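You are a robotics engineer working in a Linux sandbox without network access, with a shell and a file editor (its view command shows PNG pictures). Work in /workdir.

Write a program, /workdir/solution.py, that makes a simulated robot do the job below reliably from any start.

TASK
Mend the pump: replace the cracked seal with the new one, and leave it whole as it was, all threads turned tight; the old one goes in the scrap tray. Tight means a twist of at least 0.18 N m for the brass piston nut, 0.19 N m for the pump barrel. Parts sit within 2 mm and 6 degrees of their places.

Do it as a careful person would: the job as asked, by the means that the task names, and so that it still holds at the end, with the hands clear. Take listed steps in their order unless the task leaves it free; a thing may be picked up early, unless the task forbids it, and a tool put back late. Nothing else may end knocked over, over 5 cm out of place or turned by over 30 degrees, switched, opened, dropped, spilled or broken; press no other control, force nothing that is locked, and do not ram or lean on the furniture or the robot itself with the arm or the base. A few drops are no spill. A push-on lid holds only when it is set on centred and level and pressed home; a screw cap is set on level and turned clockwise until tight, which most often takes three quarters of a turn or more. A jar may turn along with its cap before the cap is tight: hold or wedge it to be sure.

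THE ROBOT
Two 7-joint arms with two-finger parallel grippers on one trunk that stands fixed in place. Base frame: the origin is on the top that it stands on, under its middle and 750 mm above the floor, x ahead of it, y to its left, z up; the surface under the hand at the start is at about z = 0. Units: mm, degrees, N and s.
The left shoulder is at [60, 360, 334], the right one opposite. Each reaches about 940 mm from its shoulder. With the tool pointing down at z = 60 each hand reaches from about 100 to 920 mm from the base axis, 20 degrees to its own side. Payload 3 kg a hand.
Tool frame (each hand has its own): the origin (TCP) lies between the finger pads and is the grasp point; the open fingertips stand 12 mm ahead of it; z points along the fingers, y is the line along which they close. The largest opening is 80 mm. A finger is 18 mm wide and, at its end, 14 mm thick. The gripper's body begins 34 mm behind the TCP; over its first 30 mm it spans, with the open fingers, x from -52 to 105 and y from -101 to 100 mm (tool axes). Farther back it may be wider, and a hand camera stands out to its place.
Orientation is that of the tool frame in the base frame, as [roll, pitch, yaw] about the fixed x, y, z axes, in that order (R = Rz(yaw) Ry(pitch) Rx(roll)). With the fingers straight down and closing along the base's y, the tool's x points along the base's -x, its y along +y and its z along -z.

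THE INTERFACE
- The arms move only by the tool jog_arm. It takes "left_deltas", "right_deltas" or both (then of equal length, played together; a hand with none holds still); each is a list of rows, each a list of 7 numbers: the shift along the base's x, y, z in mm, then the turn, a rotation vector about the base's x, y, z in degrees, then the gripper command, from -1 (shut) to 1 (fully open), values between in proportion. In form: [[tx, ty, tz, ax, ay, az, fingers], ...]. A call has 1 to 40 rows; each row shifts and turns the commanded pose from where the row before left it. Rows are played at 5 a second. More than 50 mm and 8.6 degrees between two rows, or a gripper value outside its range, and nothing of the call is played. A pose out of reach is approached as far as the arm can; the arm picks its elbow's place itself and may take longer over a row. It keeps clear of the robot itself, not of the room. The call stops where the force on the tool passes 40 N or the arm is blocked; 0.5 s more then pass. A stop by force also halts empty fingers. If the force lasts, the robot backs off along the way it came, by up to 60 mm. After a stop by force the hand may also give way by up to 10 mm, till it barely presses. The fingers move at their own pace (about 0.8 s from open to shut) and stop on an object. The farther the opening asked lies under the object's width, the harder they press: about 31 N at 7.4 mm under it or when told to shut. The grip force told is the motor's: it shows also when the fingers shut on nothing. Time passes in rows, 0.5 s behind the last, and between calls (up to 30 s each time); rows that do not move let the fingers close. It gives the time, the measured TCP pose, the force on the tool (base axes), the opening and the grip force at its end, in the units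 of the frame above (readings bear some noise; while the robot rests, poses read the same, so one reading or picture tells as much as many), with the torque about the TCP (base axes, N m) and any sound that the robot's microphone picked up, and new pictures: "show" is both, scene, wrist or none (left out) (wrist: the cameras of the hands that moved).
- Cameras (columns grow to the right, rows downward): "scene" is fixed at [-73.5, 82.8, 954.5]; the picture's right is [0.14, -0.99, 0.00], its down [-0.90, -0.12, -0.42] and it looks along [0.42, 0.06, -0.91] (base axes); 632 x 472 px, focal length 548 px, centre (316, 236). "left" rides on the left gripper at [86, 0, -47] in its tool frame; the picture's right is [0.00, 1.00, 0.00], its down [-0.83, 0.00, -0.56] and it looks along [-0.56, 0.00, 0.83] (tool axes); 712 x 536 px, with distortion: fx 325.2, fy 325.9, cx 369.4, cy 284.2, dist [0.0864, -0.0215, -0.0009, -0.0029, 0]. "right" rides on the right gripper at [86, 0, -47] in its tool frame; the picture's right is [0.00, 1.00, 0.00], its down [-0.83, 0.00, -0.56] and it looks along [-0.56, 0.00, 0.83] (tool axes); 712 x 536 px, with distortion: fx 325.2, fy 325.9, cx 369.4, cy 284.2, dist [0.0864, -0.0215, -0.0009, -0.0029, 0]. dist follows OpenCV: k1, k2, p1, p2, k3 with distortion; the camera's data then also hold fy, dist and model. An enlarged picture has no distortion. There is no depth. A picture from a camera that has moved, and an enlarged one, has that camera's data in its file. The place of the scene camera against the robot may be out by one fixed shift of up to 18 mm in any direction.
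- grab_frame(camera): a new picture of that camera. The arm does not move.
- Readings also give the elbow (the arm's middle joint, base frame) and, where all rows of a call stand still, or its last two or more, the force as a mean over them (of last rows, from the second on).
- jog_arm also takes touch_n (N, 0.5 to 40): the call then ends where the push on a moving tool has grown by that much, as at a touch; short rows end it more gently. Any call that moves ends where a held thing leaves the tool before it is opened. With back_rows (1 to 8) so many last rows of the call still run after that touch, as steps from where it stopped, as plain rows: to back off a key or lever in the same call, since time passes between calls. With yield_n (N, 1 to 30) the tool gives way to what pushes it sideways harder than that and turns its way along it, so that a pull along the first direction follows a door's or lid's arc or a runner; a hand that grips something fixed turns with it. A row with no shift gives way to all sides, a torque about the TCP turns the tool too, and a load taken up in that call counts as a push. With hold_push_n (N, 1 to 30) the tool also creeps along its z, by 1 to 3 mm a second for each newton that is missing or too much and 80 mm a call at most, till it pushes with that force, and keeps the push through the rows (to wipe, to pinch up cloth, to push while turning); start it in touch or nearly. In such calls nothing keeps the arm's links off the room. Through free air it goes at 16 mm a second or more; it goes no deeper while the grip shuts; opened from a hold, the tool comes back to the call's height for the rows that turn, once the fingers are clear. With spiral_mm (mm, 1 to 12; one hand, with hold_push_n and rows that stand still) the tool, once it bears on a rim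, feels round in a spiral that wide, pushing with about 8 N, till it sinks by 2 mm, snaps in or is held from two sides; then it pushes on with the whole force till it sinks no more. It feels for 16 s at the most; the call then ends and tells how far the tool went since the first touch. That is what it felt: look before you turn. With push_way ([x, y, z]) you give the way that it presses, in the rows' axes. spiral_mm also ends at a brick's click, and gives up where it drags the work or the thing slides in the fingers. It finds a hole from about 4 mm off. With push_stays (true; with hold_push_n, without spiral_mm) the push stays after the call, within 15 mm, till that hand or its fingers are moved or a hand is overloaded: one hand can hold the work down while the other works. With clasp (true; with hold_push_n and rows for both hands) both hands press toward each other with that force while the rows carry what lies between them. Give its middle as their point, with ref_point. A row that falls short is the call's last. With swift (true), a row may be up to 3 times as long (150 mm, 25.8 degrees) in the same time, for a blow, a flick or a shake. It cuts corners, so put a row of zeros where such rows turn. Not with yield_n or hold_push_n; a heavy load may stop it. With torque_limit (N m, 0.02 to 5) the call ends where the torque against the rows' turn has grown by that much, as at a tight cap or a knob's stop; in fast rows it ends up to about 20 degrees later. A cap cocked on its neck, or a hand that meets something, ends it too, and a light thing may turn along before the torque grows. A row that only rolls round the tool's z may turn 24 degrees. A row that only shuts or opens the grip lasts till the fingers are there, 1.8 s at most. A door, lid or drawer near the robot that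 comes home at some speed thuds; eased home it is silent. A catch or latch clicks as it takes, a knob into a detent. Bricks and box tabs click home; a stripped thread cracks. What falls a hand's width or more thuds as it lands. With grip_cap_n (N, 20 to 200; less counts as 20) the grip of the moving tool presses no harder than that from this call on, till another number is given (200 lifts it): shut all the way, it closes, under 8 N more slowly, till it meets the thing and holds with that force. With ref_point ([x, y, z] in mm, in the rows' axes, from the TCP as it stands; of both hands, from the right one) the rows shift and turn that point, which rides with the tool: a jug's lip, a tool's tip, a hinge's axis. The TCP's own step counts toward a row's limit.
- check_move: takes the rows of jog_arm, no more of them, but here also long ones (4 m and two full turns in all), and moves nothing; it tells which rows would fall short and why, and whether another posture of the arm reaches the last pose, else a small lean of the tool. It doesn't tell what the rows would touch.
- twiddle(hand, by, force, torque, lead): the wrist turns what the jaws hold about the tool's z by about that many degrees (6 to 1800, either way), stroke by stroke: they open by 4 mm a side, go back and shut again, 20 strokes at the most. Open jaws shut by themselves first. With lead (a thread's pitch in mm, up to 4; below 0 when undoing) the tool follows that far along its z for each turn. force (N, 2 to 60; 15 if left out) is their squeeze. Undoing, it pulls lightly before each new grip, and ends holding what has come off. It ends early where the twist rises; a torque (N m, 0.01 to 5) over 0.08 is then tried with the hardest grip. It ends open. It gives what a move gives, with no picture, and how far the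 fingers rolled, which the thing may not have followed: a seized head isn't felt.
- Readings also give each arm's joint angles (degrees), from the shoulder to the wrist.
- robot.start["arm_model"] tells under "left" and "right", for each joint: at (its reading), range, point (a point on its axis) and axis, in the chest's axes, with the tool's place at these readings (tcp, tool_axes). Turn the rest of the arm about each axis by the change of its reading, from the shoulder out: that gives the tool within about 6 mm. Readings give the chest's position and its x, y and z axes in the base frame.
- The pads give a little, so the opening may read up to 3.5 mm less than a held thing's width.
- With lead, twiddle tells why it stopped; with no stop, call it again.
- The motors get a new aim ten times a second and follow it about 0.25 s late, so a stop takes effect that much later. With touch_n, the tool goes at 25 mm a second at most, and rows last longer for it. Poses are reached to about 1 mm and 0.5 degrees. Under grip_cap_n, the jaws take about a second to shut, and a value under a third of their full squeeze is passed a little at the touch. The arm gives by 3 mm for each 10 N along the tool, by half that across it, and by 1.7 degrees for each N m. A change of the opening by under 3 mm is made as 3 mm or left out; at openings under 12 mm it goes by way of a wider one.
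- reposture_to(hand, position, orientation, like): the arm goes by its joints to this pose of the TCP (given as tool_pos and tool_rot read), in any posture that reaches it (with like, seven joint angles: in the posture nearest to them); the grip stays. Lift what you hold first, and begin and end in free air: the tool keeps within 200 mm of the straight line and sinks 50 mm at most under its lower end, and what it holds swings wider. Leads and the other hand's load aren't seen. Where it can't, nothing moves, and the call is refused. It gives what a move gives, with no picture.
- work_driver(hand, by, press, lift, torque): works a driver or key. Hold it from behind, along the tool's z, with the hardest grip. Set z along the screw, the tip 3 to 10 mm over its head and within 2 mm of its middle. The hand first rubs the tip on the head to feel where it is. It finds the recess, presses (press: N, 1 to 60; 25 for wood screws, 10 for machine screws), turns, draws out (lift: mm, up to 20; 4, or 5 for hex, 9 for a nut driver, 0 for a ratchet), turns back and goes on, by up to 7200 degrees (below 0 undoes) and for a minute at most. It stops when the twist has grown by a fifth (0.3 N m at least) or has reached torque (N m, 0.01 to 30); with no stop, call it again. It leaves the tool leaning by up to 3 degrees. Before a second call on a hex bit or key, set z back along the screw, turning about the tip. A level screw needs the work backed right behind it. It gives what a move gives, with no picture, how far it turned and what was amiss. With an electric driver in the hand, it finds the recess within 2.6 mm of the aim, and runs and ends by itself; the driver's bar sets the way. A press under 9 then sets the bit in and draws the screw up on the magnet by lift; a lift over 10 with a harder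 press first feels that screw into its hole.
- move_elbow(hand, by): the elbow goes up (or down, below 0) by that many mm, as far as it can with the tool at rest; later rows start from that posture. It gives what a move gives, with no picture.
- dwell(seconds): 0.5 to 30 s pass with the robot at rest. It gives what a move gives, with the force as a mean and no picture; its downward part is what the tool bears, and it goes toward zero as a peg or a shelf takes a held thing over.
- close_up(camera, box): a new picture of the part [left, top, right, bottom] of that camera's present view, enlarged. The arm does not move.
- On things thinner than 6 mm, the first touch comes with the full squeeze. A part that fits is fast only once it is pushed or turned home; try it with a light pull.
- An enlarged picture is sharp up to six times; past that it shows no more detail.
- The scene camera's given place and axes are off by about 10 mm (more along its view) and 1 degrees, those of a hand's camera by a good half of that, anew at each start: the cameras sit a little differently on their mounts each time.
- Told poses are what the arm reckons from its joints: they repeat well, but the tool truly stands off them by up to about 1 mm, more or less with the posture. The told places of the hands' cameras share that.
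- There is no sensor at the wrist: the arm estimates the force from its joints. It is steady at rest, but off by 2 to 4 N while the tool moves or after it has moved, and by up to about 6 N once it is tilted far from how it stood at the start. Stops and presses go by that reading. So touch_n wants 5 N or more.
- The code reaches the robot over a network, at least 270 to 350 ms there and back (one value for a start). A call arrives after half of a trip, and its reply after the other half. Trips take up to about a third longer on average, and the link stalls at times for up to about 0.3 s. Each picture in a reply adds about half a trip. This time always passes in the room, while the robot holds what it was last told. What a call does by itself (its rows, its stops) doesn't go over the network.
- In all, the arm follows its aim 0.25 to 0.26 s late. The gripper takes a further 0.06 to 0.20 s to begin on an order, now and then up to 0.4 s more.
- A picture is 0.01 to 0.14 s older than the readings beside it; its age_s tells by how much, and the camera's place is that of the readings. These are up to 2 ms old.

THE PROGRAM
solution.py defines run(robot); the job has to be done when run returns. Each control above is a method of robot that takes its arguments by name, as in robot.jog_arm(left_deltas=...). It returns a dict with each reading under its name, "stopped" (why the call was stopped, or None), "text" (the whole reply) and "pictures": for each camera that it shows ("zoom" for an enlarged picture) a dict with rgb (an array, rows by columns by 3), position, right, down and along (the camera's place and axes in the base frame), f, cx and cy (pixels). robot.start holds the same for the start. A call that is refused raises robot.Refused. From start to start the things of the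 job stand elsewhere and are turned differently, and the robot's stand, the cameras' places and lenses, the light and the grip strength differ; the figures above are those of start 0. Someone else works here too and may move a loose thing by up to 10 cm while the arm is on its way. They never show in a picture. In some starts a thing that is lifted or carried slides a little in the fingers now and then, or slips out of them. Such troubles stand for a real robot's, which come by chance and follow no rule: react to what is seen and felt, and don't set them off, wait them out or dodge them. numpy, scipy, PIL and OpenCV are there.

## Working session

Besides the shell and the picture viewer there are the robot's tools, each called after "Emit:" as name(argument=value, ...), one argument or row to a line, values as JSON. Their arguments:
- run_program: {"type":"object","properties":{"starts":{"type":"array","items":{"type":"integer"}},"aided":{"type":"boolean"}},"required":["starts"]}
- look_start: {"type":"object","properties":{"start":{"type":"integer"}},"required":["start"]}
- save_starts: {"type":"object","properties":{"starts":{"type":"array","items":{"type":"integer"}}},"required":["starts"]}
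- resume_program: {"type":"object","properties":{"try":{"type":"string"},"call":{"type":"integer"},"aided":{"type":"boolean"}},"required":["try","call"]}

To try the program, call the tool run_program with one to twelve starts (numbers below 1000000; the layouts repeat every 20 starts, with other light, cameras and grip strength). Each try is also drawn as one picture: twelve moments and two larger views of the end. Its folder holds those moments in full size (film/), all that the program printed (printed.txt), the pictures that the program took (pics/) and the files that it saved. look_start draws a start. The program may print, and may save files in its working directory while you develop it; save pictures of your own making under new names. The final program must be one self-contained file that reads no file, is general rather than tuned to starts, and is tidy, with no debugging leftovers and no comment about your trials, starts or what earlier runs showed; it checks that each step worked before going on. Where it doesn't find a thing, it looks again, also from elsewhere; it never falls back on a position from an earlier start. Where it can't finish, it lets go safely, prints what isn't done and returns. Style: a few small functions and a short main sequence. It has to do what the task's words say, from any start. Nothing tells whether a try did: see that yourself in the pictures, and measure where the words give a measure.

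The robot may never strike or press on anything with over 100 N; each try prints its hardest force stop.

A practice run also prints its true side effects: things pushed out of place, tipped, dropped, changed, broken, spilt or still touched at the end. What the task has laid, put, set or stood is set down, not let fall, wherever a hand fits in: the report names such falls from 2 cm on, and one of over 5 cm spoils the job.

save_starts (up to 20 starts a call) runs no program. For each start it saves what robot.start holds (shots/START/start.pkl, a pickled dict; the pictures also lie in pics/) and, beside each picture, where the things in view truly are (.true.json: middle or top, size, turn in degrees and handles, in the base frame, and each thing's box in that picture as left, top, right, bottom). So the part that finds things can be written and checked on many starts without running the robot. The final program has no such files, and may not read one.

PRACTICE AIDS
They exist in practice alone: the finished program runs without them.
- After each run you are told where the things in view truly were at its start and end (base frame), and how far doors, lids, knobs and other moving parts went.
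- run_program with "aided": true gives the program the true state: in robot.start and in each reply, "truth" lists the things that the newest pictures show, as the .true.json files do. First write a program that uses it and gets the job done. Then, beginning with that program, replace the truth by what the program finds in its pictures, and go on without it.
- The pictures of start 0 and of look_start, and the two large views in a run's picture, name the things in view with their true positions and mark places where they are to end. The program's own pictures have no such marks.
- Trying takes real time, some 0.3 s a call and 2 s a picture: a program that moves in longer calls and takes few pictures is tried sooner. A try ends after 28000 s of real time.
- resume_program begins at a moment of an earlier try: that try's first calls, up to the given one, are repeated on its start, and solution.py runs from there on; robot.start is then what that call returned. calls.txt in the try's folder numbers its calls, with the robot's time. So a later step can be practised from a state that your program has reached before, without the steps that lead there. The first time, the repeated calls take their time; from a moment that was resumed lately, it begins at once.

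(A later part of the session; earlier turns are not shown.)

```bash
cd /workdir; cut -c1-175 runs/011_start1/printed.txt | grep -v '>>\|settle' | sed 's/ lean \[[^]]*\]//; s/ q \[[^]]*\]*//'
```

```text
parked t=2.4 pos [279.4 590.1 400.3] err [-175.2  300.7   82.7] yaw 0.0 F [ 1.2 -1.9 -1.5] T [0.32 0.34 0.05] w 80.0 0.1  
      pump barrel [355.0, 110.0, 84.0] yaw -90.0 tilt 0 [30.0, 138.0]
      pump barrel [355.0, 110.0, 84.0] yaw -90.0 tilt 0 [30.0, 138.0]
      pump barrel [355.0, 110.0, 84.0] yaw -90.0 tilt 0 [30.0, 138.0]
stroke t=23.0 pos [355.1 110.6 119.9] err [0.1 0.4 1.9] yaw -116.7 F [4.5 3.3 2.9] T [ 0.15  0.32 -0.21] w 50.0 25.1  
      pump barrel [355.0, 110.0, 85.0] yaw 164.0 tilt 0 [31.0, 139.0]
stroke t=31.9 pos [355.2 110.7 120.9] err [0.2  0.5  1.46] yaw -116.7 F [ 3.3  3.2 -1.1] T [ 0.29  0.1  -0.02] w 50.8 27.9
stroke t=40.3 pos [354.9 110.3 122. ] err [-0.1   0.1   1.12] yaw -116.8 F [1.2 0.1 2.2] T [-0.09  0.18  0.05] w 50.2 26.3
stroke t=48.6 pos [355.1 110.4 123.7] err [0.1  0.2  1.38] yaw -116.7 F [3.8 1.6 2.4] T [-0.06  0.36 -0.08] w 50.6 27.0
stroke t=56.9 pos [354.4 110.  124.1] err [-0.6  -0.2   0.34] yaw -116.8 F [ 2.1  0.8 -1.1] T [ 0.01  0.27 -0.05] w 50.4 26.8
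free after 5
      pump barrel [354.0, 109.0, 179.0] yaw 123.0 tilt 1 [125.0, 234.0]
barrel down t=69.2 pos [200.8 129.7  89.7] err [0. 0. 0.] yaw 60.0 F [ 1.9 -0.3 -0.3] T [0.24 0.4  0.12] w 50.4 26.6 STOP stoppe
      brass piston nut [355.0, 110.0, 103.0] yaw -90.0 tilt 0 [90.0, 116.0]
      cracked seal [355.0, 110.0, 94.0] yaw -90.0 tilt 0 [87.0, 101.0]
stroke t=86.8 pos [354.9 110.3 115.1] err [-0.5  0.1  0.6] yaw -116.9 F [-0.1  1.3  3.4] T [0.22 0.18 0.  ] w 23.5 27.1  
      brass piston nut [355.0, 110.0, 103.0] yaw -46.0 tilt 0 [90.0, 116.0]
stroke t=96.1 pos [354.9 110.2 116.1] err [-0.5   0.    0.88] yaw -116.6 F [0.6 0.4 2.7] T [ 0.31  0.49 -0.09] w 23.5 27.0
stroke t=104.5 pos [355.  110.5 116.5] err [-0.4   0.3   0.56] yaw -116.9 F [-1.5  1.5  1.7] T [ 0.13  0.19 -0.15] w 23.5 26.4
stroke t=112.8 pos [354.7 109.9 117.4] err [-0.7  -0.3   0.74] yaw -116.7 F [-3.2 -0.2  2.4] T [ 0.07  0.38 -0.06] w 23.5 26.9
stroke t=120.9 pos [354.7 109.8 117.9] err [-0.7  -0.4   0.52] yaw -116.6 F [-1.5 -0.8  0.6] T [0.19 0.49 0.11] w 23.5 27.1
stroke t=129.0 pos [354.8 110.2 118.6] err [-0.6  0.   0.5] yaw -116.8 F [-0.2 -0.4  3.1] T [0.13 0.34 0.07] w 23.5 26.7 
stroke t=137.5 pos [354.9 110.1 119.2] err [-0.5  -0.1   0.38] yaw -116.9 F [-1.2 -1.1  2.5] T [ 0.19  0.21 -0.18] w 23.5 27.3
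stroke t=145.7 pos [354.7 109.9 119.9] err [-0.7  -0.3   0.36] yaw -116.7 F [ 0.  -0.3  1.1] T [ 0.02  0.51 -0.02] w 23.5 27.0
stroke t=153.8 pos [354.7 109.8 120.4] err [-0.7  -0.4   0.14] yaw -116.6 F [-3.2 -1.2  1. ] T [0.09 0.24 0.01] w 23.5 26.8
stroke t=162.2 pos [355.2 110.3 120.9] err [-0.2   0.1  -0.08] yaw -116.6 F [1.1 1.3 0.3] T [0.18 0.37 0.16] w 23.5 27.2 
free after 10
      brass piston nut [355.0, 110.0, 148.0] yaw 63.0 tilt 0 [134.0, 161.0]
nut down t=173.8 pos [251.5 260.9  24.8] err [0. 0. 0.] yaw 90.0 F [1.5 1.3 2.4] T [ 0.12  0.16 -0.06] w 23.5 27.1 STOP stoppe
      cracked seal [355.0, 110.0, 94.0] yaw -90.0 tilt 0 [87.0, 101.0]
grip old t=187.7 pos [355.3 110.8 101.1] err [-1.1 -0.3  0.1] yaw 60.0 F [ 0.   1.4 -1. ] T [ 0.03  0.18 -0.07] w 43.9 27.1  
up t=189.2 pos [354.8 110.1 111.9] err [-0.2  0.1 -0.1] yaw 59.9 F [ 5.8  4.7 -3.1] T [ 0.21  0.45 -0.16] w 43.9 27.1  
      cracked seal [353.0, 108.0, 143.0] yaw -89.0 tilt 2 [135.0, 151.0]
old down t=197.1 pos [378.8 -99.4  18.1] err [0. 0. 0.] yaw 0.3 F [1.5 1.7 1.3] T [0.03 0.45 0.02] w 43.7 26.7 STOP stopped in
      cracked seal [378.0, -99.0, 11.0] yaw -148.0 tilt 0 [4.0, 18.0]
      new seal [257.0, 28.0, 7.0] yaw -112.0 tilt 0 [0.0, 14.0]
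      new seal [257.0, 28.0, 7.0] yaw -112.0 tilt 0 [0.0, 14.0]
grip new t=215.6 pos [256.7  28.8  14.1] err [-0.2 -0.2  0.1] yaw 59.9 F [-0.6  0.1 -0.5] T [ 0.2   0.09 -0.05] w 43.9 26.7  
      new seal [355.0, 108.0, 133.0] yaw -112.0 tilt 0 [126.0, 140.0]
new on stud t=225.1 pos [355.4 110.5 100.8] err [0. 0. 0.] yaw 59.9 F [ 0.6  0.7 -0.3] T [ 0.11  0.43 -0.08] w 43.9 27.1 STOP 
      new seal [355.0, 110.0, 94.0] yaw -112.0 tilt 0 [87.0, 101.0]
      brass piston nut [250.0, 260.0, 13.0] yaw -90.0 tilt 0 [0.0, 26.0]
      brass piston nut [250.0, 260.0, 13.0] yaw -90.0 tilt 0 [0.0, 26.0]
grip nut t=240.5 pos [249.2 259.8  24.5] err [-0.8 -0.3  0. ] yaw 89.9 F [1.4 3.  1.8] T [-0.14  0.27 -0.05] w 23.5 27.2  
      brass piston nut [354.0, 109.0, 134.0] yaw 63.0 tilt 0 [120.0, 147.0]
nut on stud t=254.6 pos [354.9 110.2 125.5] err [0. 0. 0.] yaw -117.0 F [ 0.4  2.2 -0.4] T [ 0.12  0.32 -0.04] w 23.5 27.1
spiral t=260.1 pos [354.9 110.1 125.3] err [0. 0. 0.] yaw -117.5 F [ 0.5  0.6 -0.8] T [ 0.21  0.24 -0.06] w 23.5 27.2 STO
screw t=269.3 pos [354.8 110.  124.6] err [-0.2  0.   0.8] yaw -17.3 F [0.  2.  0.7] T [-0.04  0.34 -0.06] w 23.5 27.2  
      brass piston nut [355.0, 110.0, 108.0] yaw 163.0 tilt 0 [95.0, 121.0]
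screw t=277.9 pos [355.3 110.3 124.2] err [0. 0. 0.] yaw -137.3 F [1.8 1.2 0.2] T [ 0.16  0.38 -0.13] w 23.5 27.1 STOP 
      brass piston nut [355.0, 110.0, 108.0] yaw 151.0 tilt 0 [95.0, 121.0]
 tighten t=279.7 pos [355.3 110.2 124.2] err [ 0.  -0.1  0. ] yaw -143.0 F [1.6 1.5 0.1] T [ 0.03  0.35 -0.1 ] w 23.5 26.7
      brass piston nut [355.0, 110.0, 108.0] yaw 145.0 tilt 0 [95.0, 121.0]
 tighten t=281.5 pos [355.3 110.2 124.1] err [ 0.  -0.1 -0.1] yaw -148.7 F [ 1.2 -0.1  0.3] T [ 0.16  0.33 -0.11] w 23.5 27.0
      brass piston nut [355.0, 110.0, 108.0] yaw 139.0 tilt 0 [95.0, 121.0]
 tighten t=283.4 pos [355.4 110.3 123.7] err [ 0.1  0.  -0.5] yaw -155.2 F [ 1.2 -0.5  0.4] T [0.22 0.42 0.02] w 23.5 27.1
      brass piston nut [355.0, 110.0, 108.0] yaw 133.0 tilt 0 [95.0, 121.0]
 tighten t=285.2 pos [355.4 110.3 123.7] err [ 0.1  0.  -0.5] yaw -160.9 F [0.6 1.7 0.2] T [ 0.09  0.36 -0.09] w 23.5 26.7
      brass piston nut [355.0, 110.0, 108.0] yaw 127.0 tilt 0 [95.0, 121.0]
 tighten t=287.0 pos [355.4 110.3 123.7] err [ 0.1  0.  -0.5] yaw -167.1 F [1.  0.3 0.6] T [ 0.16  0.18 -0.1 ] w 23.5 27.1
      brass piston nut [355.0, 110.0, 108.0] yaw 121.0 tilt 0 [95.0, 121.0]
 tighten t=288.8 pos [355.4 110.2 123.7] err [ 0.1 -0.1 -0.5] yaw -172.9 F [ 1.2  0.7 -0.2] T [ 0.1   0.48 -0.11] w 23.5 26.6 
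      brass piston nut [355.0, 110.0, 108.0] yaw 115.0 tilt 0 [95.0, 121.0]
      new seal [355.0, 110.0, 94.0] yaw -112.0 tilt 0 [87.0, 101.0]
      brass piston nut [355.0, 110.0, 108.0] yaw 115.0 tilt 0 [95.0, 121.0]
      pump barrel [201.0, 129.0, 54.0] yaw -60.0 tilt 0 [0.0, 108.0]
grip barrel t=305.3 pos [200.  129.9  87.6] err [-0.2 -0.8 -0.4] yaw 60.1 F [ 0.9  0.9 -0.8] T [ 0.17  0.37 -0.22] w 50.6 27.3
      pump barrel [353.0, 109.0, 181.0] yaw 123.0 tilt 0 [127.0, 236.0]
barrel on t=324.4 pos [354.6 109.8 122.2] err [0. 0. 0.] yaw -117.2 F [ 0.5  0.5 -1.7] T [ 0.13  0.2  -0.01] w 50.4 27.3 
screw t=338.2 pos [354.7 110.2 121.1] err [-0.6 -0.5  0.4] yaw -17.1 F [-2.8  0.   1.2] T [ 0.09  0.35 -0.07] w 50.4 27.4  
      pump barrel [355.0, 110.0, 88.0] yaw -139.0 tilt 0 [34.0, 142.0]
screw t=347.6 pos [354.9 110.  121.2] err [0. 0. 0.] yaw -137.1 F [1.4 2.8 0.1] T [-0.01  0.34  0.06] w 51.0 27.4 STOP 
      pump barrel [355.0, 110.0, 88.0] yaw -159.0 tilt 0 [34.0, 142.0]
 tighten t=349.4 pos [354.9 110.  121.2] err [0. 0. 0.] yaw -142.8 F [2.1 0.5 0.5] T [0.2  0.46 0.  ] w 51.0 27.2  
      pump barrel [355.0, 110.0, 88.0] yaw -165.0 tilt 0 [34.0, 142.0]
 tighten t=351.2 pos [354.9 110.  121.1] err [ 0.   0.  -0.1] yaw -148.9 F [ 2.2 -0.1  1.3] T [ 0.16  0.38 -0.11] w 51.0 27.1
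      pump barrel [355.0, 110.0, 88.0] yaw -171.0 tilt 0 [34.0, 142.0]
 tighten t=353.1 pos [354.9 110.  121.1] err [ 0.   0.  -0.1] yaw -154.6 F [1.8 1.2 1.1] T [-0.07  0.37 -0.06] w 51.0 27.1
      pump barrel [355.0, 110.0, 87.0] yaw -177.0 tilt 0 [33.0, 141.0]
 tighten t=354.9 pos [354.9 110.1 121.1] err [ 0.   0.1 -0.1] yaw -160.7 F [1.9 1.5 2.6] T [ 0.1   0.46 -0.19] w 51.0 27.4
      pump barrel [355.0, 110.0, 87.0] yaw 177.0 tilt 0 [33.0, 141.0]
 tighten t=356.8 pos [354.9 110.1 121.1] err [ 0.   0.1 -0.1] yaw -166.8 F [1.  0.3 1. ] T [ 0.18  0.23 -0.14] w 51.0 27.3
      pump barrel [355.0, 110.0, 87.0] yaw 171.0 tilt 0 [33.0, 141.0]
 tighten t=358.6 pos [354.9 110.1 121.1] err [ 0.   0.1 -0.1] yaw -172.6 F [ 1.8 -1.1  0.9] T [0.33 0.49 0.01] w 51.0 27.1
      pump barrel [355.0, 110.0, 87.0] yaw 165.0 tilt 0 [33.0, 141.0]
      pump barrel [355.0, 110.0, 87.0] yaw 165.0 tilt 0 [33.0, 141.0]
```

```bash
cd /workdir; for s in 15 18; do echo == $s; cut -c1-175 runs/011_start$s/printed.txt | grep -v '>>\|settle\|tighten' | sed 's/ lean \[[^]]*\]//; s/ q \[[^]]*\]*//; s/ T \[[^]]*\]//; s/err \[0. 0. 0.\]//' | awk '/^stroke/{n++; if(n!=1 && n!=6) next} {print}' | uniq | cut -c1-125 | awk '/yaw .* tilt/{k=$1$2; if(k==p){next}; p=k; print; next}{p=""; print}'; grep -h "grew by\|force on the tool passed\|40 N" runs/011_start$s/printed.txt | grep -v "changed by\|grew by" | head -2 | cut -c1-400; done
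```

```text
== 15
parked t=2.2 pos [280.  590.2 399.7] err [-178.7  242.8   84.1] yaw -0.0 F [0.7 0.1 0.7] w 80.0 0.2  
      pump barrel [355.0, 110.0, 84.0] yaw -90.0 tilt 0 [30.0, 138.0]
stroke t=22.5 pos [355.5 110.8 119.3] err [0.9 0.6 1.3] yaw -116.7 F [ 4.2 -2.   2.5] w 50.8 25.6
      pump barrel [355.0, 110.0, 85.0] yaw 171.0 tilt 0 [31.0, 139.0]
free after 5
      pump barrel [355.0, 110.0, 180.0] yaw 133.0 tilt 1 [125.0, 234.0]
barrel down t=67.1 pos [202.1 129.1  89.2]  yaw 60.1 F [ 1.8 -0.5  0.9] w 50.7 25.5 STOP stoppe
      brass piston nut [355.0, 110.0, 103.0] yaw -90.0 tilt 0 [90.0, 116.0]
      cracked seal [355.0, 110.0, 94.0] yaw -90.0 tilt 0 [87.0, 101.0]
stroke t=83.9 pos [355.4 110.1 114.8] err [-0.2  0.6  0.3] yaw -117.5 F [ 0.5 -2.3  3. ] w 24.3 25.8
      brass piston nut [355.0, 110.0, 103.0] yaw -90.0 tilt 0 [90.0, 116.0]
free after 11
      brass piston nut [354.0, 110.0, 146.0] yaw -45.0 tilt 0 [133.0, 159.0]
nut down t=177.0 pos [250.5 260.6  26.2]  yaw 90.1 F [ 0.7 -2.2  2.2] w 23.5 26.3 STOP stoppe
      cracked seal [355.0, 110.0, 94.0] yaw -90.0 tilt 0 [87.0, 101.0]
grip old t=189.4 pos [355.4 110.4 100.7] err [ 0.   0.4 -0.3] yaw 59.7 F [ 1.  -1.8  1.5] w 43.8 25.8  
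up t=190.8 pos [354.8 110.4 112.1] err [-0.2  0.4  0.1] yaw 59.7 F [ 0.9 -2.   0.1] w 43.8 25.8  
      cracked seal [354.0, 110.0, 143.0] yaw -90.0 tilt 0 [136.0, 150.0]
old down t=198.3 pos [406.  -38.   17.7]  yaw -0.1 F [ 2.5 -2.3  0.5] w 43.8 25.5 STOP stoppe
      cracked seal [405.0, -38.0, 11.0] yaw -149.0 tilt 0 [4.0, 18.0]
      new seal [254.0, -53.0, 7.0] yaw 147.0 tilt 0 [0.0, 14.0]
grip new t=215.8 pos [254.2 -53.5  13.7] err [-0.3 -0.1 -0.3] yaw 59.9 F [ 3.4 -0.9  1.7] w 44.2 25.7  
      new seal [355.0, 110.0, 133.0] yaw 147.0 tilt 0 [126.0, 140.0]
new on stud t=227.3 pos [355.7 110.2 100.7]  yaw 60.0 F [ 3.1 -1.8  1.4] w 44.2 26.3 STOP stopp
      new seal [355.0, 110.0, 94.0] yaw 147.0 tilt 0 [87.0, 101.0]
      brass piston nut [250.0, 261.0, 13.0] yaw 162.0 tilt 0 [0.0, 26.0]
grip nut t=238.4 pos [249.9 260.   25.1] err [-0.3  0.2  0.6] yaw 90.0 F [ 1.2 -0.7  0.5] w 23.7 25.8  
      brass piston nut [354.0, 109.0, 139.0] yaw -45.0 tilt 0 [126.0, 152.0]
nut on stud t=252.3 pos [355.6 110.8 121. ]  yaw -117.4 F [-0.2 -2.3  0.2] w 23.7 26.1
screw t=264.5 pos [355.8 109.7 120.4] err [ 0.9 -0.9  0.7] yaw -17.4 F [2.6 0.7 3. ] w 23.7 26.2  
      brass piston nut [355.0, 110.0, 108.0] yaw 55.0 tilt 0 [95.0, 121.0]
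screw t=276.1 pos [355.9 110.3 120.1]  yaw 29.3 F [ 0.8 -1.7  2.1] w 23.7 26.1 STOP stopped 
      brass piston nut [355.0, 110.0, 108.0] yaw -151.0 tilt 0 [95.0, 121.0]
      new seal [355.0, 110.0, 94.0] yaw 147.0 tilt 0 [87.0, 101.0]
      brass piston nut [355.0, 110.0, 108.0] yaw 174.0 tilt 0 [95.0, 121.0]
      pump barrel [201.0, 129.0, 54.0] yaw -50.0 tilt 0 [0.0, 108.0]
grip barrel t=300.9 pos [200.9 130.4  88. ] err [ 0.  -0.2  0. ] yaw 60.0 F [ 1.2 -0.4  1.5] w 51.0 26.1
      pump barrel [354.0, 111.0, 181.0] yaw 133.0 tilt 0 [127.0, 235.0]
barrel on t=318.9 pos [355.3 109.9 122.8]  yaw -117.0 F [ 2.2 -1.4 -0.1] w 51.0 25.8 S
screw t=332.0 pos [356.  109.8 122.2] err [2.1 0.  0.6] yaw -17.4 F [4.9 2.1 2.7] w 50.7 26.3  
      pump barrel [355.0, 110.0, 88.0] yaw -127.0 tilt 0 [34.0, 142.0]
screw t=342.3 pos [355.5 109.9 121.8]  yaw -142.5 F [ 0.5 -1.5  1.8] w 50.2 26.5 ST
      pump barrel [355.0, 110.0, 88.0] yaw -152.0 tilt 0 [34.0, 142.0]
== 18
parked t=2.4 pos [279.7 590.3 400.1] err [-250.2  228.5   26.3] yaw -0.0 F [0.8 2.2 0.8] w 79.9 0.1  
      pump barrel [355.0, 110.0, 84.0] yaw -90.0 tilt 0 [30.0, 138.0]
stroke t=18.1 pos [355.1 110.  119. ] err [ 0.1 -0.   1. ] yaw -116.9 F [-1.4 -2.9  4.8] w 50.9 42.6
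      pump barrel [355.0, 110.0, 85.0] yaw 170.0 tilt 0 [31.0, 139.0]
free after 5
      pump barrel [355.0, 110.0, 180.0] yaw 131.0 tilt 0 [126.0, 234.0]
barrel down t=63.1 pos [201.4 129.6  88.8]  yaw 60.2 F [-0.3 -1.9  0.9] w 50.6 43.3 STOP s
      brass piston nut [355.0, 110.0, 103.0] yaw -90.0 tilt 0 [90.0, 116.0]
      cracked seal [355.0, 110.0, 94.0] yaw -90.0 tilt 0 [87.0, 101.0]
stroke t=79.8 pos [355.4 109.9 114.7] err [ 0.9 -0.1  0.2] yaw -116.7 F [ 1.2 -1.9  0.2] w 23.5 42.6
      brass piston nut [355.0, 110.0, 104.0] yaw 171.0 tilt 0 [91.0, 117.0]
free after 9
      brass piston nut [354.0, 109.0, 149.0] yaw 89.0 tilt 0 [136.0, 162.0]
nut down t=157.4 pos [251.2 260.6  24.2]  yaw 89.7 F [-1.4 -1.8  1.6] w 24.0 43.5 STOP stopp
      cracked seal [355.0, 110.0, 94.0] yaw -90.0 tilt 0 [87.0, 101.0]
grip old t=170.2 pos [355.6 109.9 100.6] err [-0.5 -0.7 -0.4] yaw 60.2 F [ 0.2 -1.4  1.1] w 43.7 43.7  
up t=171.6 pos [354.9 110.1 112.2] err [-0.1  0.1  0.2] yaw 60.2 F [ 1.9 -1.7 -0.6] w 43.7 43.0  
      cracked seal [353.0, 109.0, 144.0] yaw -90.0 tilt 0 [137.0, 151.0]
old down t=179.1 pos [395.8 -99.7  17.8]  yaw 0.2 F [-0.1 -0.4  0.9] w 43.7 42.5 STOP stopped
      cracked seal [395.0, -99.0, 11.0] yaw -150.0 tilt 0 [4.0, 18.0]
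      new seal [221.0, -55.0, 7.0] yaw 178.0 tilt 0 [0.0, 14.0]
grip new t=192.8 pos [221.2 -55.   13.7] err [ 0.2  0.  -0.3] yaw 59.9 F [-0.4 -1.4  0.8] w 0.0 32.1  
      new seal [221.0, -132.0, 7.0] yaw 179.0 tilt 0 [0.0, 14.0]
new on stud t=201.1 pos [357.2 109.4 114.6]  yaw 59.9 F [-0.6 -0.3  2.4] w 0.0 32.7 STOP s
spiral t=205.7 pos [356.5 110.9 114.5]  yaw 59.9 F [-0.7 -0.1  1.9] w 0.0 0.0 STOP stopped
      new seal [221.0, -132.0, 7.0] yaw 179.0 tilt 0 [0.0, 14.0]
      brass piston nut [251.0, 261.0, 13.0] yaw -64.0 tilt 0 [0.0, 26.0]
grip nut t=220.1 pos [250.2 260.4  24.2] err [ 0.3 -0.1 -0.3] yaw 89.9 F [-1.6 -1.1  0.5] w 24.0 43.3  
      brass piston nut [354.0, 109.0, 139.0] yaw 89.0 tilt 0 [126.0, 152.0]
nut on stud t=230.6 pos [358.  109.3 125.9]  yaw -116.9 F [-0.7 -1.4  1.5] w 24.0 43.2
spiral t=236.0 pos [355.6 110.4 120.1]  yaw -117.4 F [-0.5 -2.1  1.8] w 24.0 43.3 STOP
screw t=249.6 pos [354.8 110.1 119.3] err [-0.7  0.3  0.8] yaw -17.4 F [-5.  -0.4  3.3] w 24.0 42.9  
      brass piston nut [355.0, 110.0, 108.0] yaw -169.0 tilt 0 [95.0, 121.0]
screw t=260.6 pos [354.8 110.1 119.1] err [-0.2  0.1  1.3] yaw -17.1 F [-2.7 -2.1  4.1] w 24.2 42.7  
      brass piston nut [355.0, 110.0, 108.0] yaw -68.0 tilt 0 [95.0, 121.0]
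screw t=271.1 pos [355.3 109.5 118.7]  yaw 114.6 F [-1.8 -1.8  2.6] w 24.2 43.0 STOP stopp
      brass piston nut [355.0, 110.0, 107.0] yaw 164.0 tilt 0 [94.0, 120.0]
      new seal [221.0, -132.0, 7.0] yaw 179.0 tilt 0 [0.0, 14.0]
      brass piston nut [355.0, 110.0, 107.0] yaw 128.0 tilt 0 [94.0, 120.0]
      pump barrel [201.0, 129.0, 54.0] yaw -51.0 tilt 0 [0.0, 108.0]
grip barrel t=296.0 pos [199.5 129.5  87.6] err [ 0.1 -0.4 -0.4] yaw 59.9 F [-0.3 -0.3  0.5] w 50.9 42.7
      pump barrel [353.0, 109.0, 182.0] yaw 131.0 tilt 1 [128.0, 236.0]
barrel on t=314.3 pos [355.6 110.8 122. ]  yaw -117.1 F [-3.6 -1.7 -2.2] w 50.9 42.7
screw t=323.3 pos [355.4 109.7 121.8]  yaw 154.9 F [-0.2 -1.4  1. ] w 50.9 42.9 STOP stopped
      pump barrel [355.0, 110.0, 88.0] yaw 44.0 tilt 0 [34.0, 142.0]
   >> right joints allow a turn about the tool's z of: [160.0, -250.0] | the right tool went since the first touch: [-0.5, 1.5, 0.0] | stops so far: 1, the hardest at 40 N | stopped in row 2 (right hand): the force on the tool passed its limit at 40 N (the readings are from after the stop); the commanded pose is now the measured one
spiral t=205.7 pos [356.5 110.9 114.5] err [0. 0. 0.] yaw 59.9 lean [-0.1 -0.3] F [-0.7 -0.1  1.9] T [ 0.06 -0.1   0.08] w 0.0 0.0 q [ 14  29  43 124 -33  39  20] STOP stopped in row 2 (right hand): the force on the tool passed its limit at 40 N (the readings are from after the stop); the commanded pose is now the measured one
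```

```bash
cd /workdir; ls; ls runs; cat lib.py; cat solution.py
```

```text
__pycache__
lib.py
mont.py
pics
runs
shots
solution.py
start0
tmp
002_start1
003_start1
004_start1
005_start1
006_start1
006_start2
007_start1
008_start1
009_start12
009_start14
009_start16
009_start2
009_start6
009_start9
010_start0
010_start1
010_start3
010_start4
010_start5
010_start7
010_start8
011_start1
011_start15
011_start18
import numpy as np, cv2, pickle, time
from scipy.spatial.transform import Rotation as Rot
np.set_printoptions(suppress=True, precision=2, linewidth=200)

def down(yaw=0.0):
    return Rot.from_euler('z', yaw, degrees=True) * Rot.from_euler('xyz', [180, 0, 180], degrees=True)

class Arm:
    def __init__(s, robot, side):
        s.robot, s.side = robot, side
        s.sign = 1 if side == 'left' else -1
        s.take(robot.start)
        s.grip = 1.0 if s.r[side + '_finger_force'] < 5 else -1.0
        s.sync()
    def sync(s):
        s.aim = s.pos.copy(); s.aim_rot = s.rot
    def take(s, r):
        s.r = r
        s.pos = np.array(r[s.side + '_tool_pos'], float)
        s.rot = Rot.from_euler('xyz', r[s.side + '_tool_rot'], degrees=True)
        s.force = np.array(r[s.side + '_contact_force'], float)
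        s.torque = np.array(r[s.side + '_torque'], float)
        s.width = r[s.side + '_width']
        s.joints = r[s.side + '_joint angles']
        return r
    @property
    def yaw(s):
        m = s.aim_rot.as_matrix()
        return np.degrees(np.arctan2(-m[1, 0], -m[0, 0]))
    def rows(s, pos=None, rot=None, step=45, astep=8.4):
        d = np.zeros(3) if pos is None else np.array(pos, float) - s.aim
        a = np.zeros(3) if rot is None else (rot * s.aim_rot.inv()).as_rotvec(degrees=True)
        n = int(max(1, np.ceil(np.linalg.norm(d) / step), np.ceil(np.linalg.norm(a) / astep)))
        return [[*map(float, d / n), *map(float, a / n), s.grip]] * n
    def jog(s, rows, **kw):
        r = s.take(s.robot.jog_arm(**{s.side + '_deltas': rows}, **kw))
        for row in rows:
            s.aim = s.aim + row[:3]; s.aim_rot = Rot.from_rotvec(row[3:6], degrees=True) * s.aim_rot
        if r['stopped'] or 'hold_push_n' in kw or 'short' in r['text']:
            s.sync(); s.extra()
        return r
    def go(s, pos=None, rot=None, step=45, astep=8.4, **kw):
        rows = s.rows(pos, rot, step, astep)
        for i in range(0, len(rows), 40):
            r = s.jog(rows[i:i + 40], **kw)
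            if r['stopped']: break
        return r
    def az(s, p):
        return np.degrees(np.arctan2(p[1] - 360 * s.sign, p[0] - 60))
    def wrist(s):
        """yaw against the arm's plane, unwrapped by the last joint"""
        w = s.yaw - s.az(s.aim)
        return w + 360 * np.round((s.sign * s.joints[6] - w) / 360)
    def to(s, pos=None, yaw=None, w=None, step=45, **kw):
        pos = s.aim if pos is None else np.array(pos, float)
        now = s.wrist() + s.az(s.aim)
        if w is not None: yaw = w + s.az(pos)
        elif yaw is None: yaw = now
        else:
            mid = s.az(pos) - 45 * s.sign
            yaw = yaw + 360 * np.round((mid - yaw) / 360)
        turn = yaw - now
        d = pos - s.aim
        lean = (down(s.yaw) * s.aim_rot.inv()).as_rotvec(degrees=True)
        pure = np.linalg.norm(d) < 1e-6 and np.linalg.norm(lean) < 1e-3
        n = int(max(1, np.ceil(np.linalg.norm(d) / step), np.ceil((abs(turn) + np.linalg.norm(lean)) / (23.5 if pure else 8.4))))
        rots = [Rot.from_euler('z', turn * k / n, degrees=True) * Rot.from_rotvec(lean * k / n, degrees=True) for k in range(n + 1)]
        rows = [[*map(float, d / n), *map(float, (b * a.inv()).as_rotvec(degrees=True)), s.grip] for a, b in zip(rots, rots[1:])]
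        for i in range(0, len(rows), 40):
            r = s.jog(rows[i:i + 40], **kw)
            if r['stopped']: break
        return r
    def settle(s, xy, tol=0.25, n=4):
        for i in range(n):
            e = np.array(xy) - s.pos[:2]
            if np.linalg.norm(e) < tol: break
            s.go(s.aim + [*e, 0]); s.say('   settle')
    def roll_rows(s, deg, astep=23.5):
        n = int(max(1, np.ceil(abs(deg) / astep)))
        ax = -s.aim_rot.as_matrix()[:, 2] * deg / n
        return [[0, 0, 0, *map(float, ax), s.grip]] * n
    def roll(s, deg, astep=23.5, **kw):
        return s.jog(s.roll_rows(deg, astep), **kw)
    def fingers(s, width, **kw):
        s.grip = float(np.clip(width / 40 - 1, -1, 1))
        return s.jog([[0, 0, 0, 0, 0, 0, s.grip]], **kw)
    def say(s, tag):
        r = s.r
        m = s.rot.as_matrix()
        print(tag, 't=%.1f' % r['clock'], 'pos', s.pos, 'err', s.pos - s.aim, 'yaw %.1f' % np.degrees(np.arctan2(-m[1, 0], -m[0, 0])), 'lean', np.degrees(m[:2, 2]).round(1), 'F', s.force, 'T', s.torque, 'w', s.width, r[s.side + '_finger_force'], 'q', np.round(s.joints).astype(int), 'STOP' if r['stopped'] else '', r['stopped'] or '')
    def extra(s):
        keys = ('clock', 'left_', 'right_', 'chest')
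        print('   >>', ' | '.join(l for l in s.r['text'].split('\n') if not l.startswith(keys)))

def truth(r, skip=('leaf', 'tray', 'lever', 'gear', 'new')):
    for t in r.get('truth', []):
        if not any(k in t['name'] for k in skip): print('     ', t['name'], t['centre'], 'yaw', t['yaw'], 'tilt', t['tilt'], t['foot_top_z'])
import sys, re; sys.path.insert(0, '/workdir')
from lib import *
P = np.array([355., 110.])
LOG = []
def G(w): return float(np.clip(w / 40 - 1, -1, 1))
def look(A, tag, point, half=40):
    cam = A.robot.start['pictures'][A.side]
    R0 = Rot.from_euler('xyz', A.robot.start[A.side + '_tool_rot'], degrees=True); p0 = np.array(A.robot.start[A.side + '_tool_pos'])
    q = R0.apply(A.rot.inv().apply(np.array(point, float) - A.pos)) + p0 - cam['position']
    d = q @ cam['along']; u = cam['cx'] + cam['f'] * (q @ cam['right']) / d; v = cam['cy'] + cam['f'] * (q @ cam['down']) / d
    h = cam['f'] * half / d
    H, W = cam['rgb'].shape[:2]
    r = A.robot.close_up(camera=A.side, box=[int(max(0, u - 1.33 * h)), int(max(0, v - h)), int(min(W, u + 1.33 * h)), int(min(H, v + h))])
    LOG.append(dict(tag=tag, pos=A.pos, rot=A.rot.as_matrix(), pic=r['pictures']['zoom'], truth=r.get('truth'), point=point, width=A.width))
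    pickle.dump(LOG, open('log.pkl', 'wb'))
    truth(r, ('leaf', 'tray', 'lever', 'gear') + tuple(k for k in ('barrel', 'nut', 'new', 'cracked') if k not in tag))
def regrip(A, width, w, dz):
    rows = [[0, 0, dz, 0, 0, 0, A.grip], [0, 0, 0, 0, 0, 0, G(width + 9)]]
    A.grip = G(width + 9); rows += A.roll_rows(w - A.wrist())
    A.grip = -1; rows += [[0, 0, 0, 0, 0, 0, -1]]
    return rows
def unscrew(A, name, width, pitch):
    for k in range(12):
        A.jog(regrip(A, width, -75, 0 if k == 0 else -4 + pitch * 0.72) + A.roll_rows(260)); A.say('stroke')
        z0 = A.pos[2]
        A.go(A.aim + [0, 0, 4])
        if k == 0: look(A, name + ' first stroke', A.pos)
        if A.pos[2] - z0 > 2.5: print('free after', k + 1); return True
def screw(A, name, width, pitch, limit):
    for k in range(12):
        A.jog(regrip(A, width, 185, 0)); A.go(A.aim + [0, 0, -1.5]); 
        A.roll(-260, torque_limit=limit); A.say('screw')
        stopped = A.r['stopped']
        look(A, name + ' screwed', A.pos)
        if stopped: break
        A.go([*P, A.pos[2]])
    for i in range(6):
        A.roll(-6, 3); A.say(' tighten')
        truth(A.robot.close_up(camera=A.side, box=[200, 200, 500, 450]), ('leaf', 'tray', 'lever', 'gear') + tuple(k for k in ('barrel', 'nut', 'new', 'cracked') if k not in name))
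def lower(A, xy, z, tag):
    A.to([*xy, z], touch_n=6, step=3); A.say(tag)
def run(robot):
    t = {t['name']: t.get('centre', t.get('top')) for t in robot.start['truth']}
    S, T = t['new seal'][:2], t['scrap tray'][:2]
    off = np.array([{257: 0, 254: 1, 221: 2}[int(S[0])], 0])
    B, N = (200, 130), (250, 260)
    L = Arm(robot, 'left'); R = Arm(robot, 'right')
    t0 = L.r['clock']
    L.take(robot.reposture_to(hand='left', position=[280, 590, 400], orientation=[180, 0, 180], like=[-45, -40, 0, 145, 0, 75, -45])); L.say('parked')
    R.to([*P, 260], 0); look(R, 'barrel high', [*P, 110], 55)
    R.to([*P, 160]); look(R, 'barrel low', [*P, 115], 45)
    R.to(yaw=180); look(R, 'barrel low', [*P, 115], 45)
    R.to([*P, 118], step=20); R.settle(P)
    if not unscrew(R, 'barrel', 51, 2): return
    R.to([*P, 215], step=15); look(R, 'barrel held', R.pos + [0, 0, -35], 70)
    R.to([*B, 215], 60); R.to([*B, 100]); lower(R, B, 75, 'barrel down')
    R.fingers(75); R.to([*B, 160]); R.fingers(36)
    R.to([*P, 160], 0); look(R, 'nut cracked on pump', [*P, 103], 35)
    R.to([*P, 114.5], step=20); R.settle(P)
    if not unscrew(R, 'nut', 24.5, 1): return
    R.to([*P, 160], step=15); look(R, 'nut held', R.pos + [0, 0, -10], 28)
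    R.to([*N, 160], 90); R.to([*N, 38]); lower(R, N, 15, 'nut down')
    R.fingers(60); R.to([*N, 160]); R.to([*P, 160], 60); look(R, 'cracked on pump', [*P, 95], 35)
    R.to([*P, 101], step=20); R.settle(P); R.fingers(0); R.say('grip old')
    R.to([*P, 112], step=4); R.say('up'); R.to([*P, 150]); look(R, 'cracked held', R.pos + [0, 0, -7], 32)
    R.to([*T, 150], 0); R.to([*T, 32]); lower(R, T, 10, 'old down'); R.fingers(56)
    R.to([*T, 150], show='wrist'); look(R, 'cracked in tray', [*T, 10], 70)
    R.to([*P, 150], 60); look(R, 'bare piston', [*P, 90], 35)
    R.to([*S, 150], 60); look(R, 'new on bench', [*S, 7], 40)
    R.to([*S, 50]); look(R, 'new on bench', [*S, 7], 35)
    R.to([*S, 14], step=15); R.settle(S); R.fingers(0); R.say('grip new')
    R.to([*S, 140]); R.to([*P, 140]); look(R, 'new held', R.pos + [0, 0, -7], 32)
    R.to([*P, 122]); R.settle(P + off); lower(R, R.aim[:2], 96, 'new on stud')
    if R.pos[2] > 104:
        R.jog([[0, 0, 0, 0, 0, 0, -1]] * 2, hold_push_n=8, spiral_mm=4); R.say('spiral')
    R.fingers(60); R.to([*P, 150]); look(R, 'new on pump', [*P, 95], 35)
    R.to([*N, 150], 90); look(R, 'nut on bench', [*N, 13], 35)
    R.to([*N, 60]); look(R, 'nut on bench', [*N, 13], 30)
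    R.to([*N, 24.5], step=15); R.settle(N); R.fingers(0); R.say('grip nut')
    R.to([*N, 150]); R.to([*P, 150], w=185); look(R, 'nut held', R.pos + [0, 0, -10], 28)
    R.to([*P, 135]); R.settle(P + off); lower(R, R.aim[:2], 110, 'nut on stud')
    if R.pos[2] > 123:
        R.jog([[0, 0, 0, 0, 0, 0, -1]] * 2, hold_push_n=8, spiral_mm=4); R.say('spiral')
    R.fingers(34); R.to([*P, R.pos[2]]); R.settle(P)
    screw(R, 'nut', 24.5, 1, 0.2)
    R.fingers(40); R.to([*P, 160]); R.fingers(80); look(R, 'nut new on pump', [*P, 103], 35)
    R.to([*B, 160], 60); look(R, 'barrel on bench', [*B, 85], 45)
    R.to([*B, 88], step=20); R.settle(B); R.fingers(0); R.say('grip barrel')
    R.to([*B, 215]); R.to([*P, 215], w=185); look(R, 'barrel held', R.pos + [0, 0, -35], 70)
    R.to([*P, 195]); R.settle(P + off); lower(R, R.aim[:2], 112, 'barrel on')
    if R.pos[2] > 128:
        R.jog([[0, 0, 0, 0, 0, 0, -1]] * 2, hold_push_n=8, spiral_mm=4); R.say('spiral')
        lower(R, R.aim[:2], 112, 'barrel on')
    R.fingers(60); R.to([*P, R.pos[2]]); R.settle(P)
    screw(R, 'barrel', 51, 2, 0.25)
    R.fingers(80); R.to([*P, 200]); look(R, 'barrel end', [*P, 100], 55)
```

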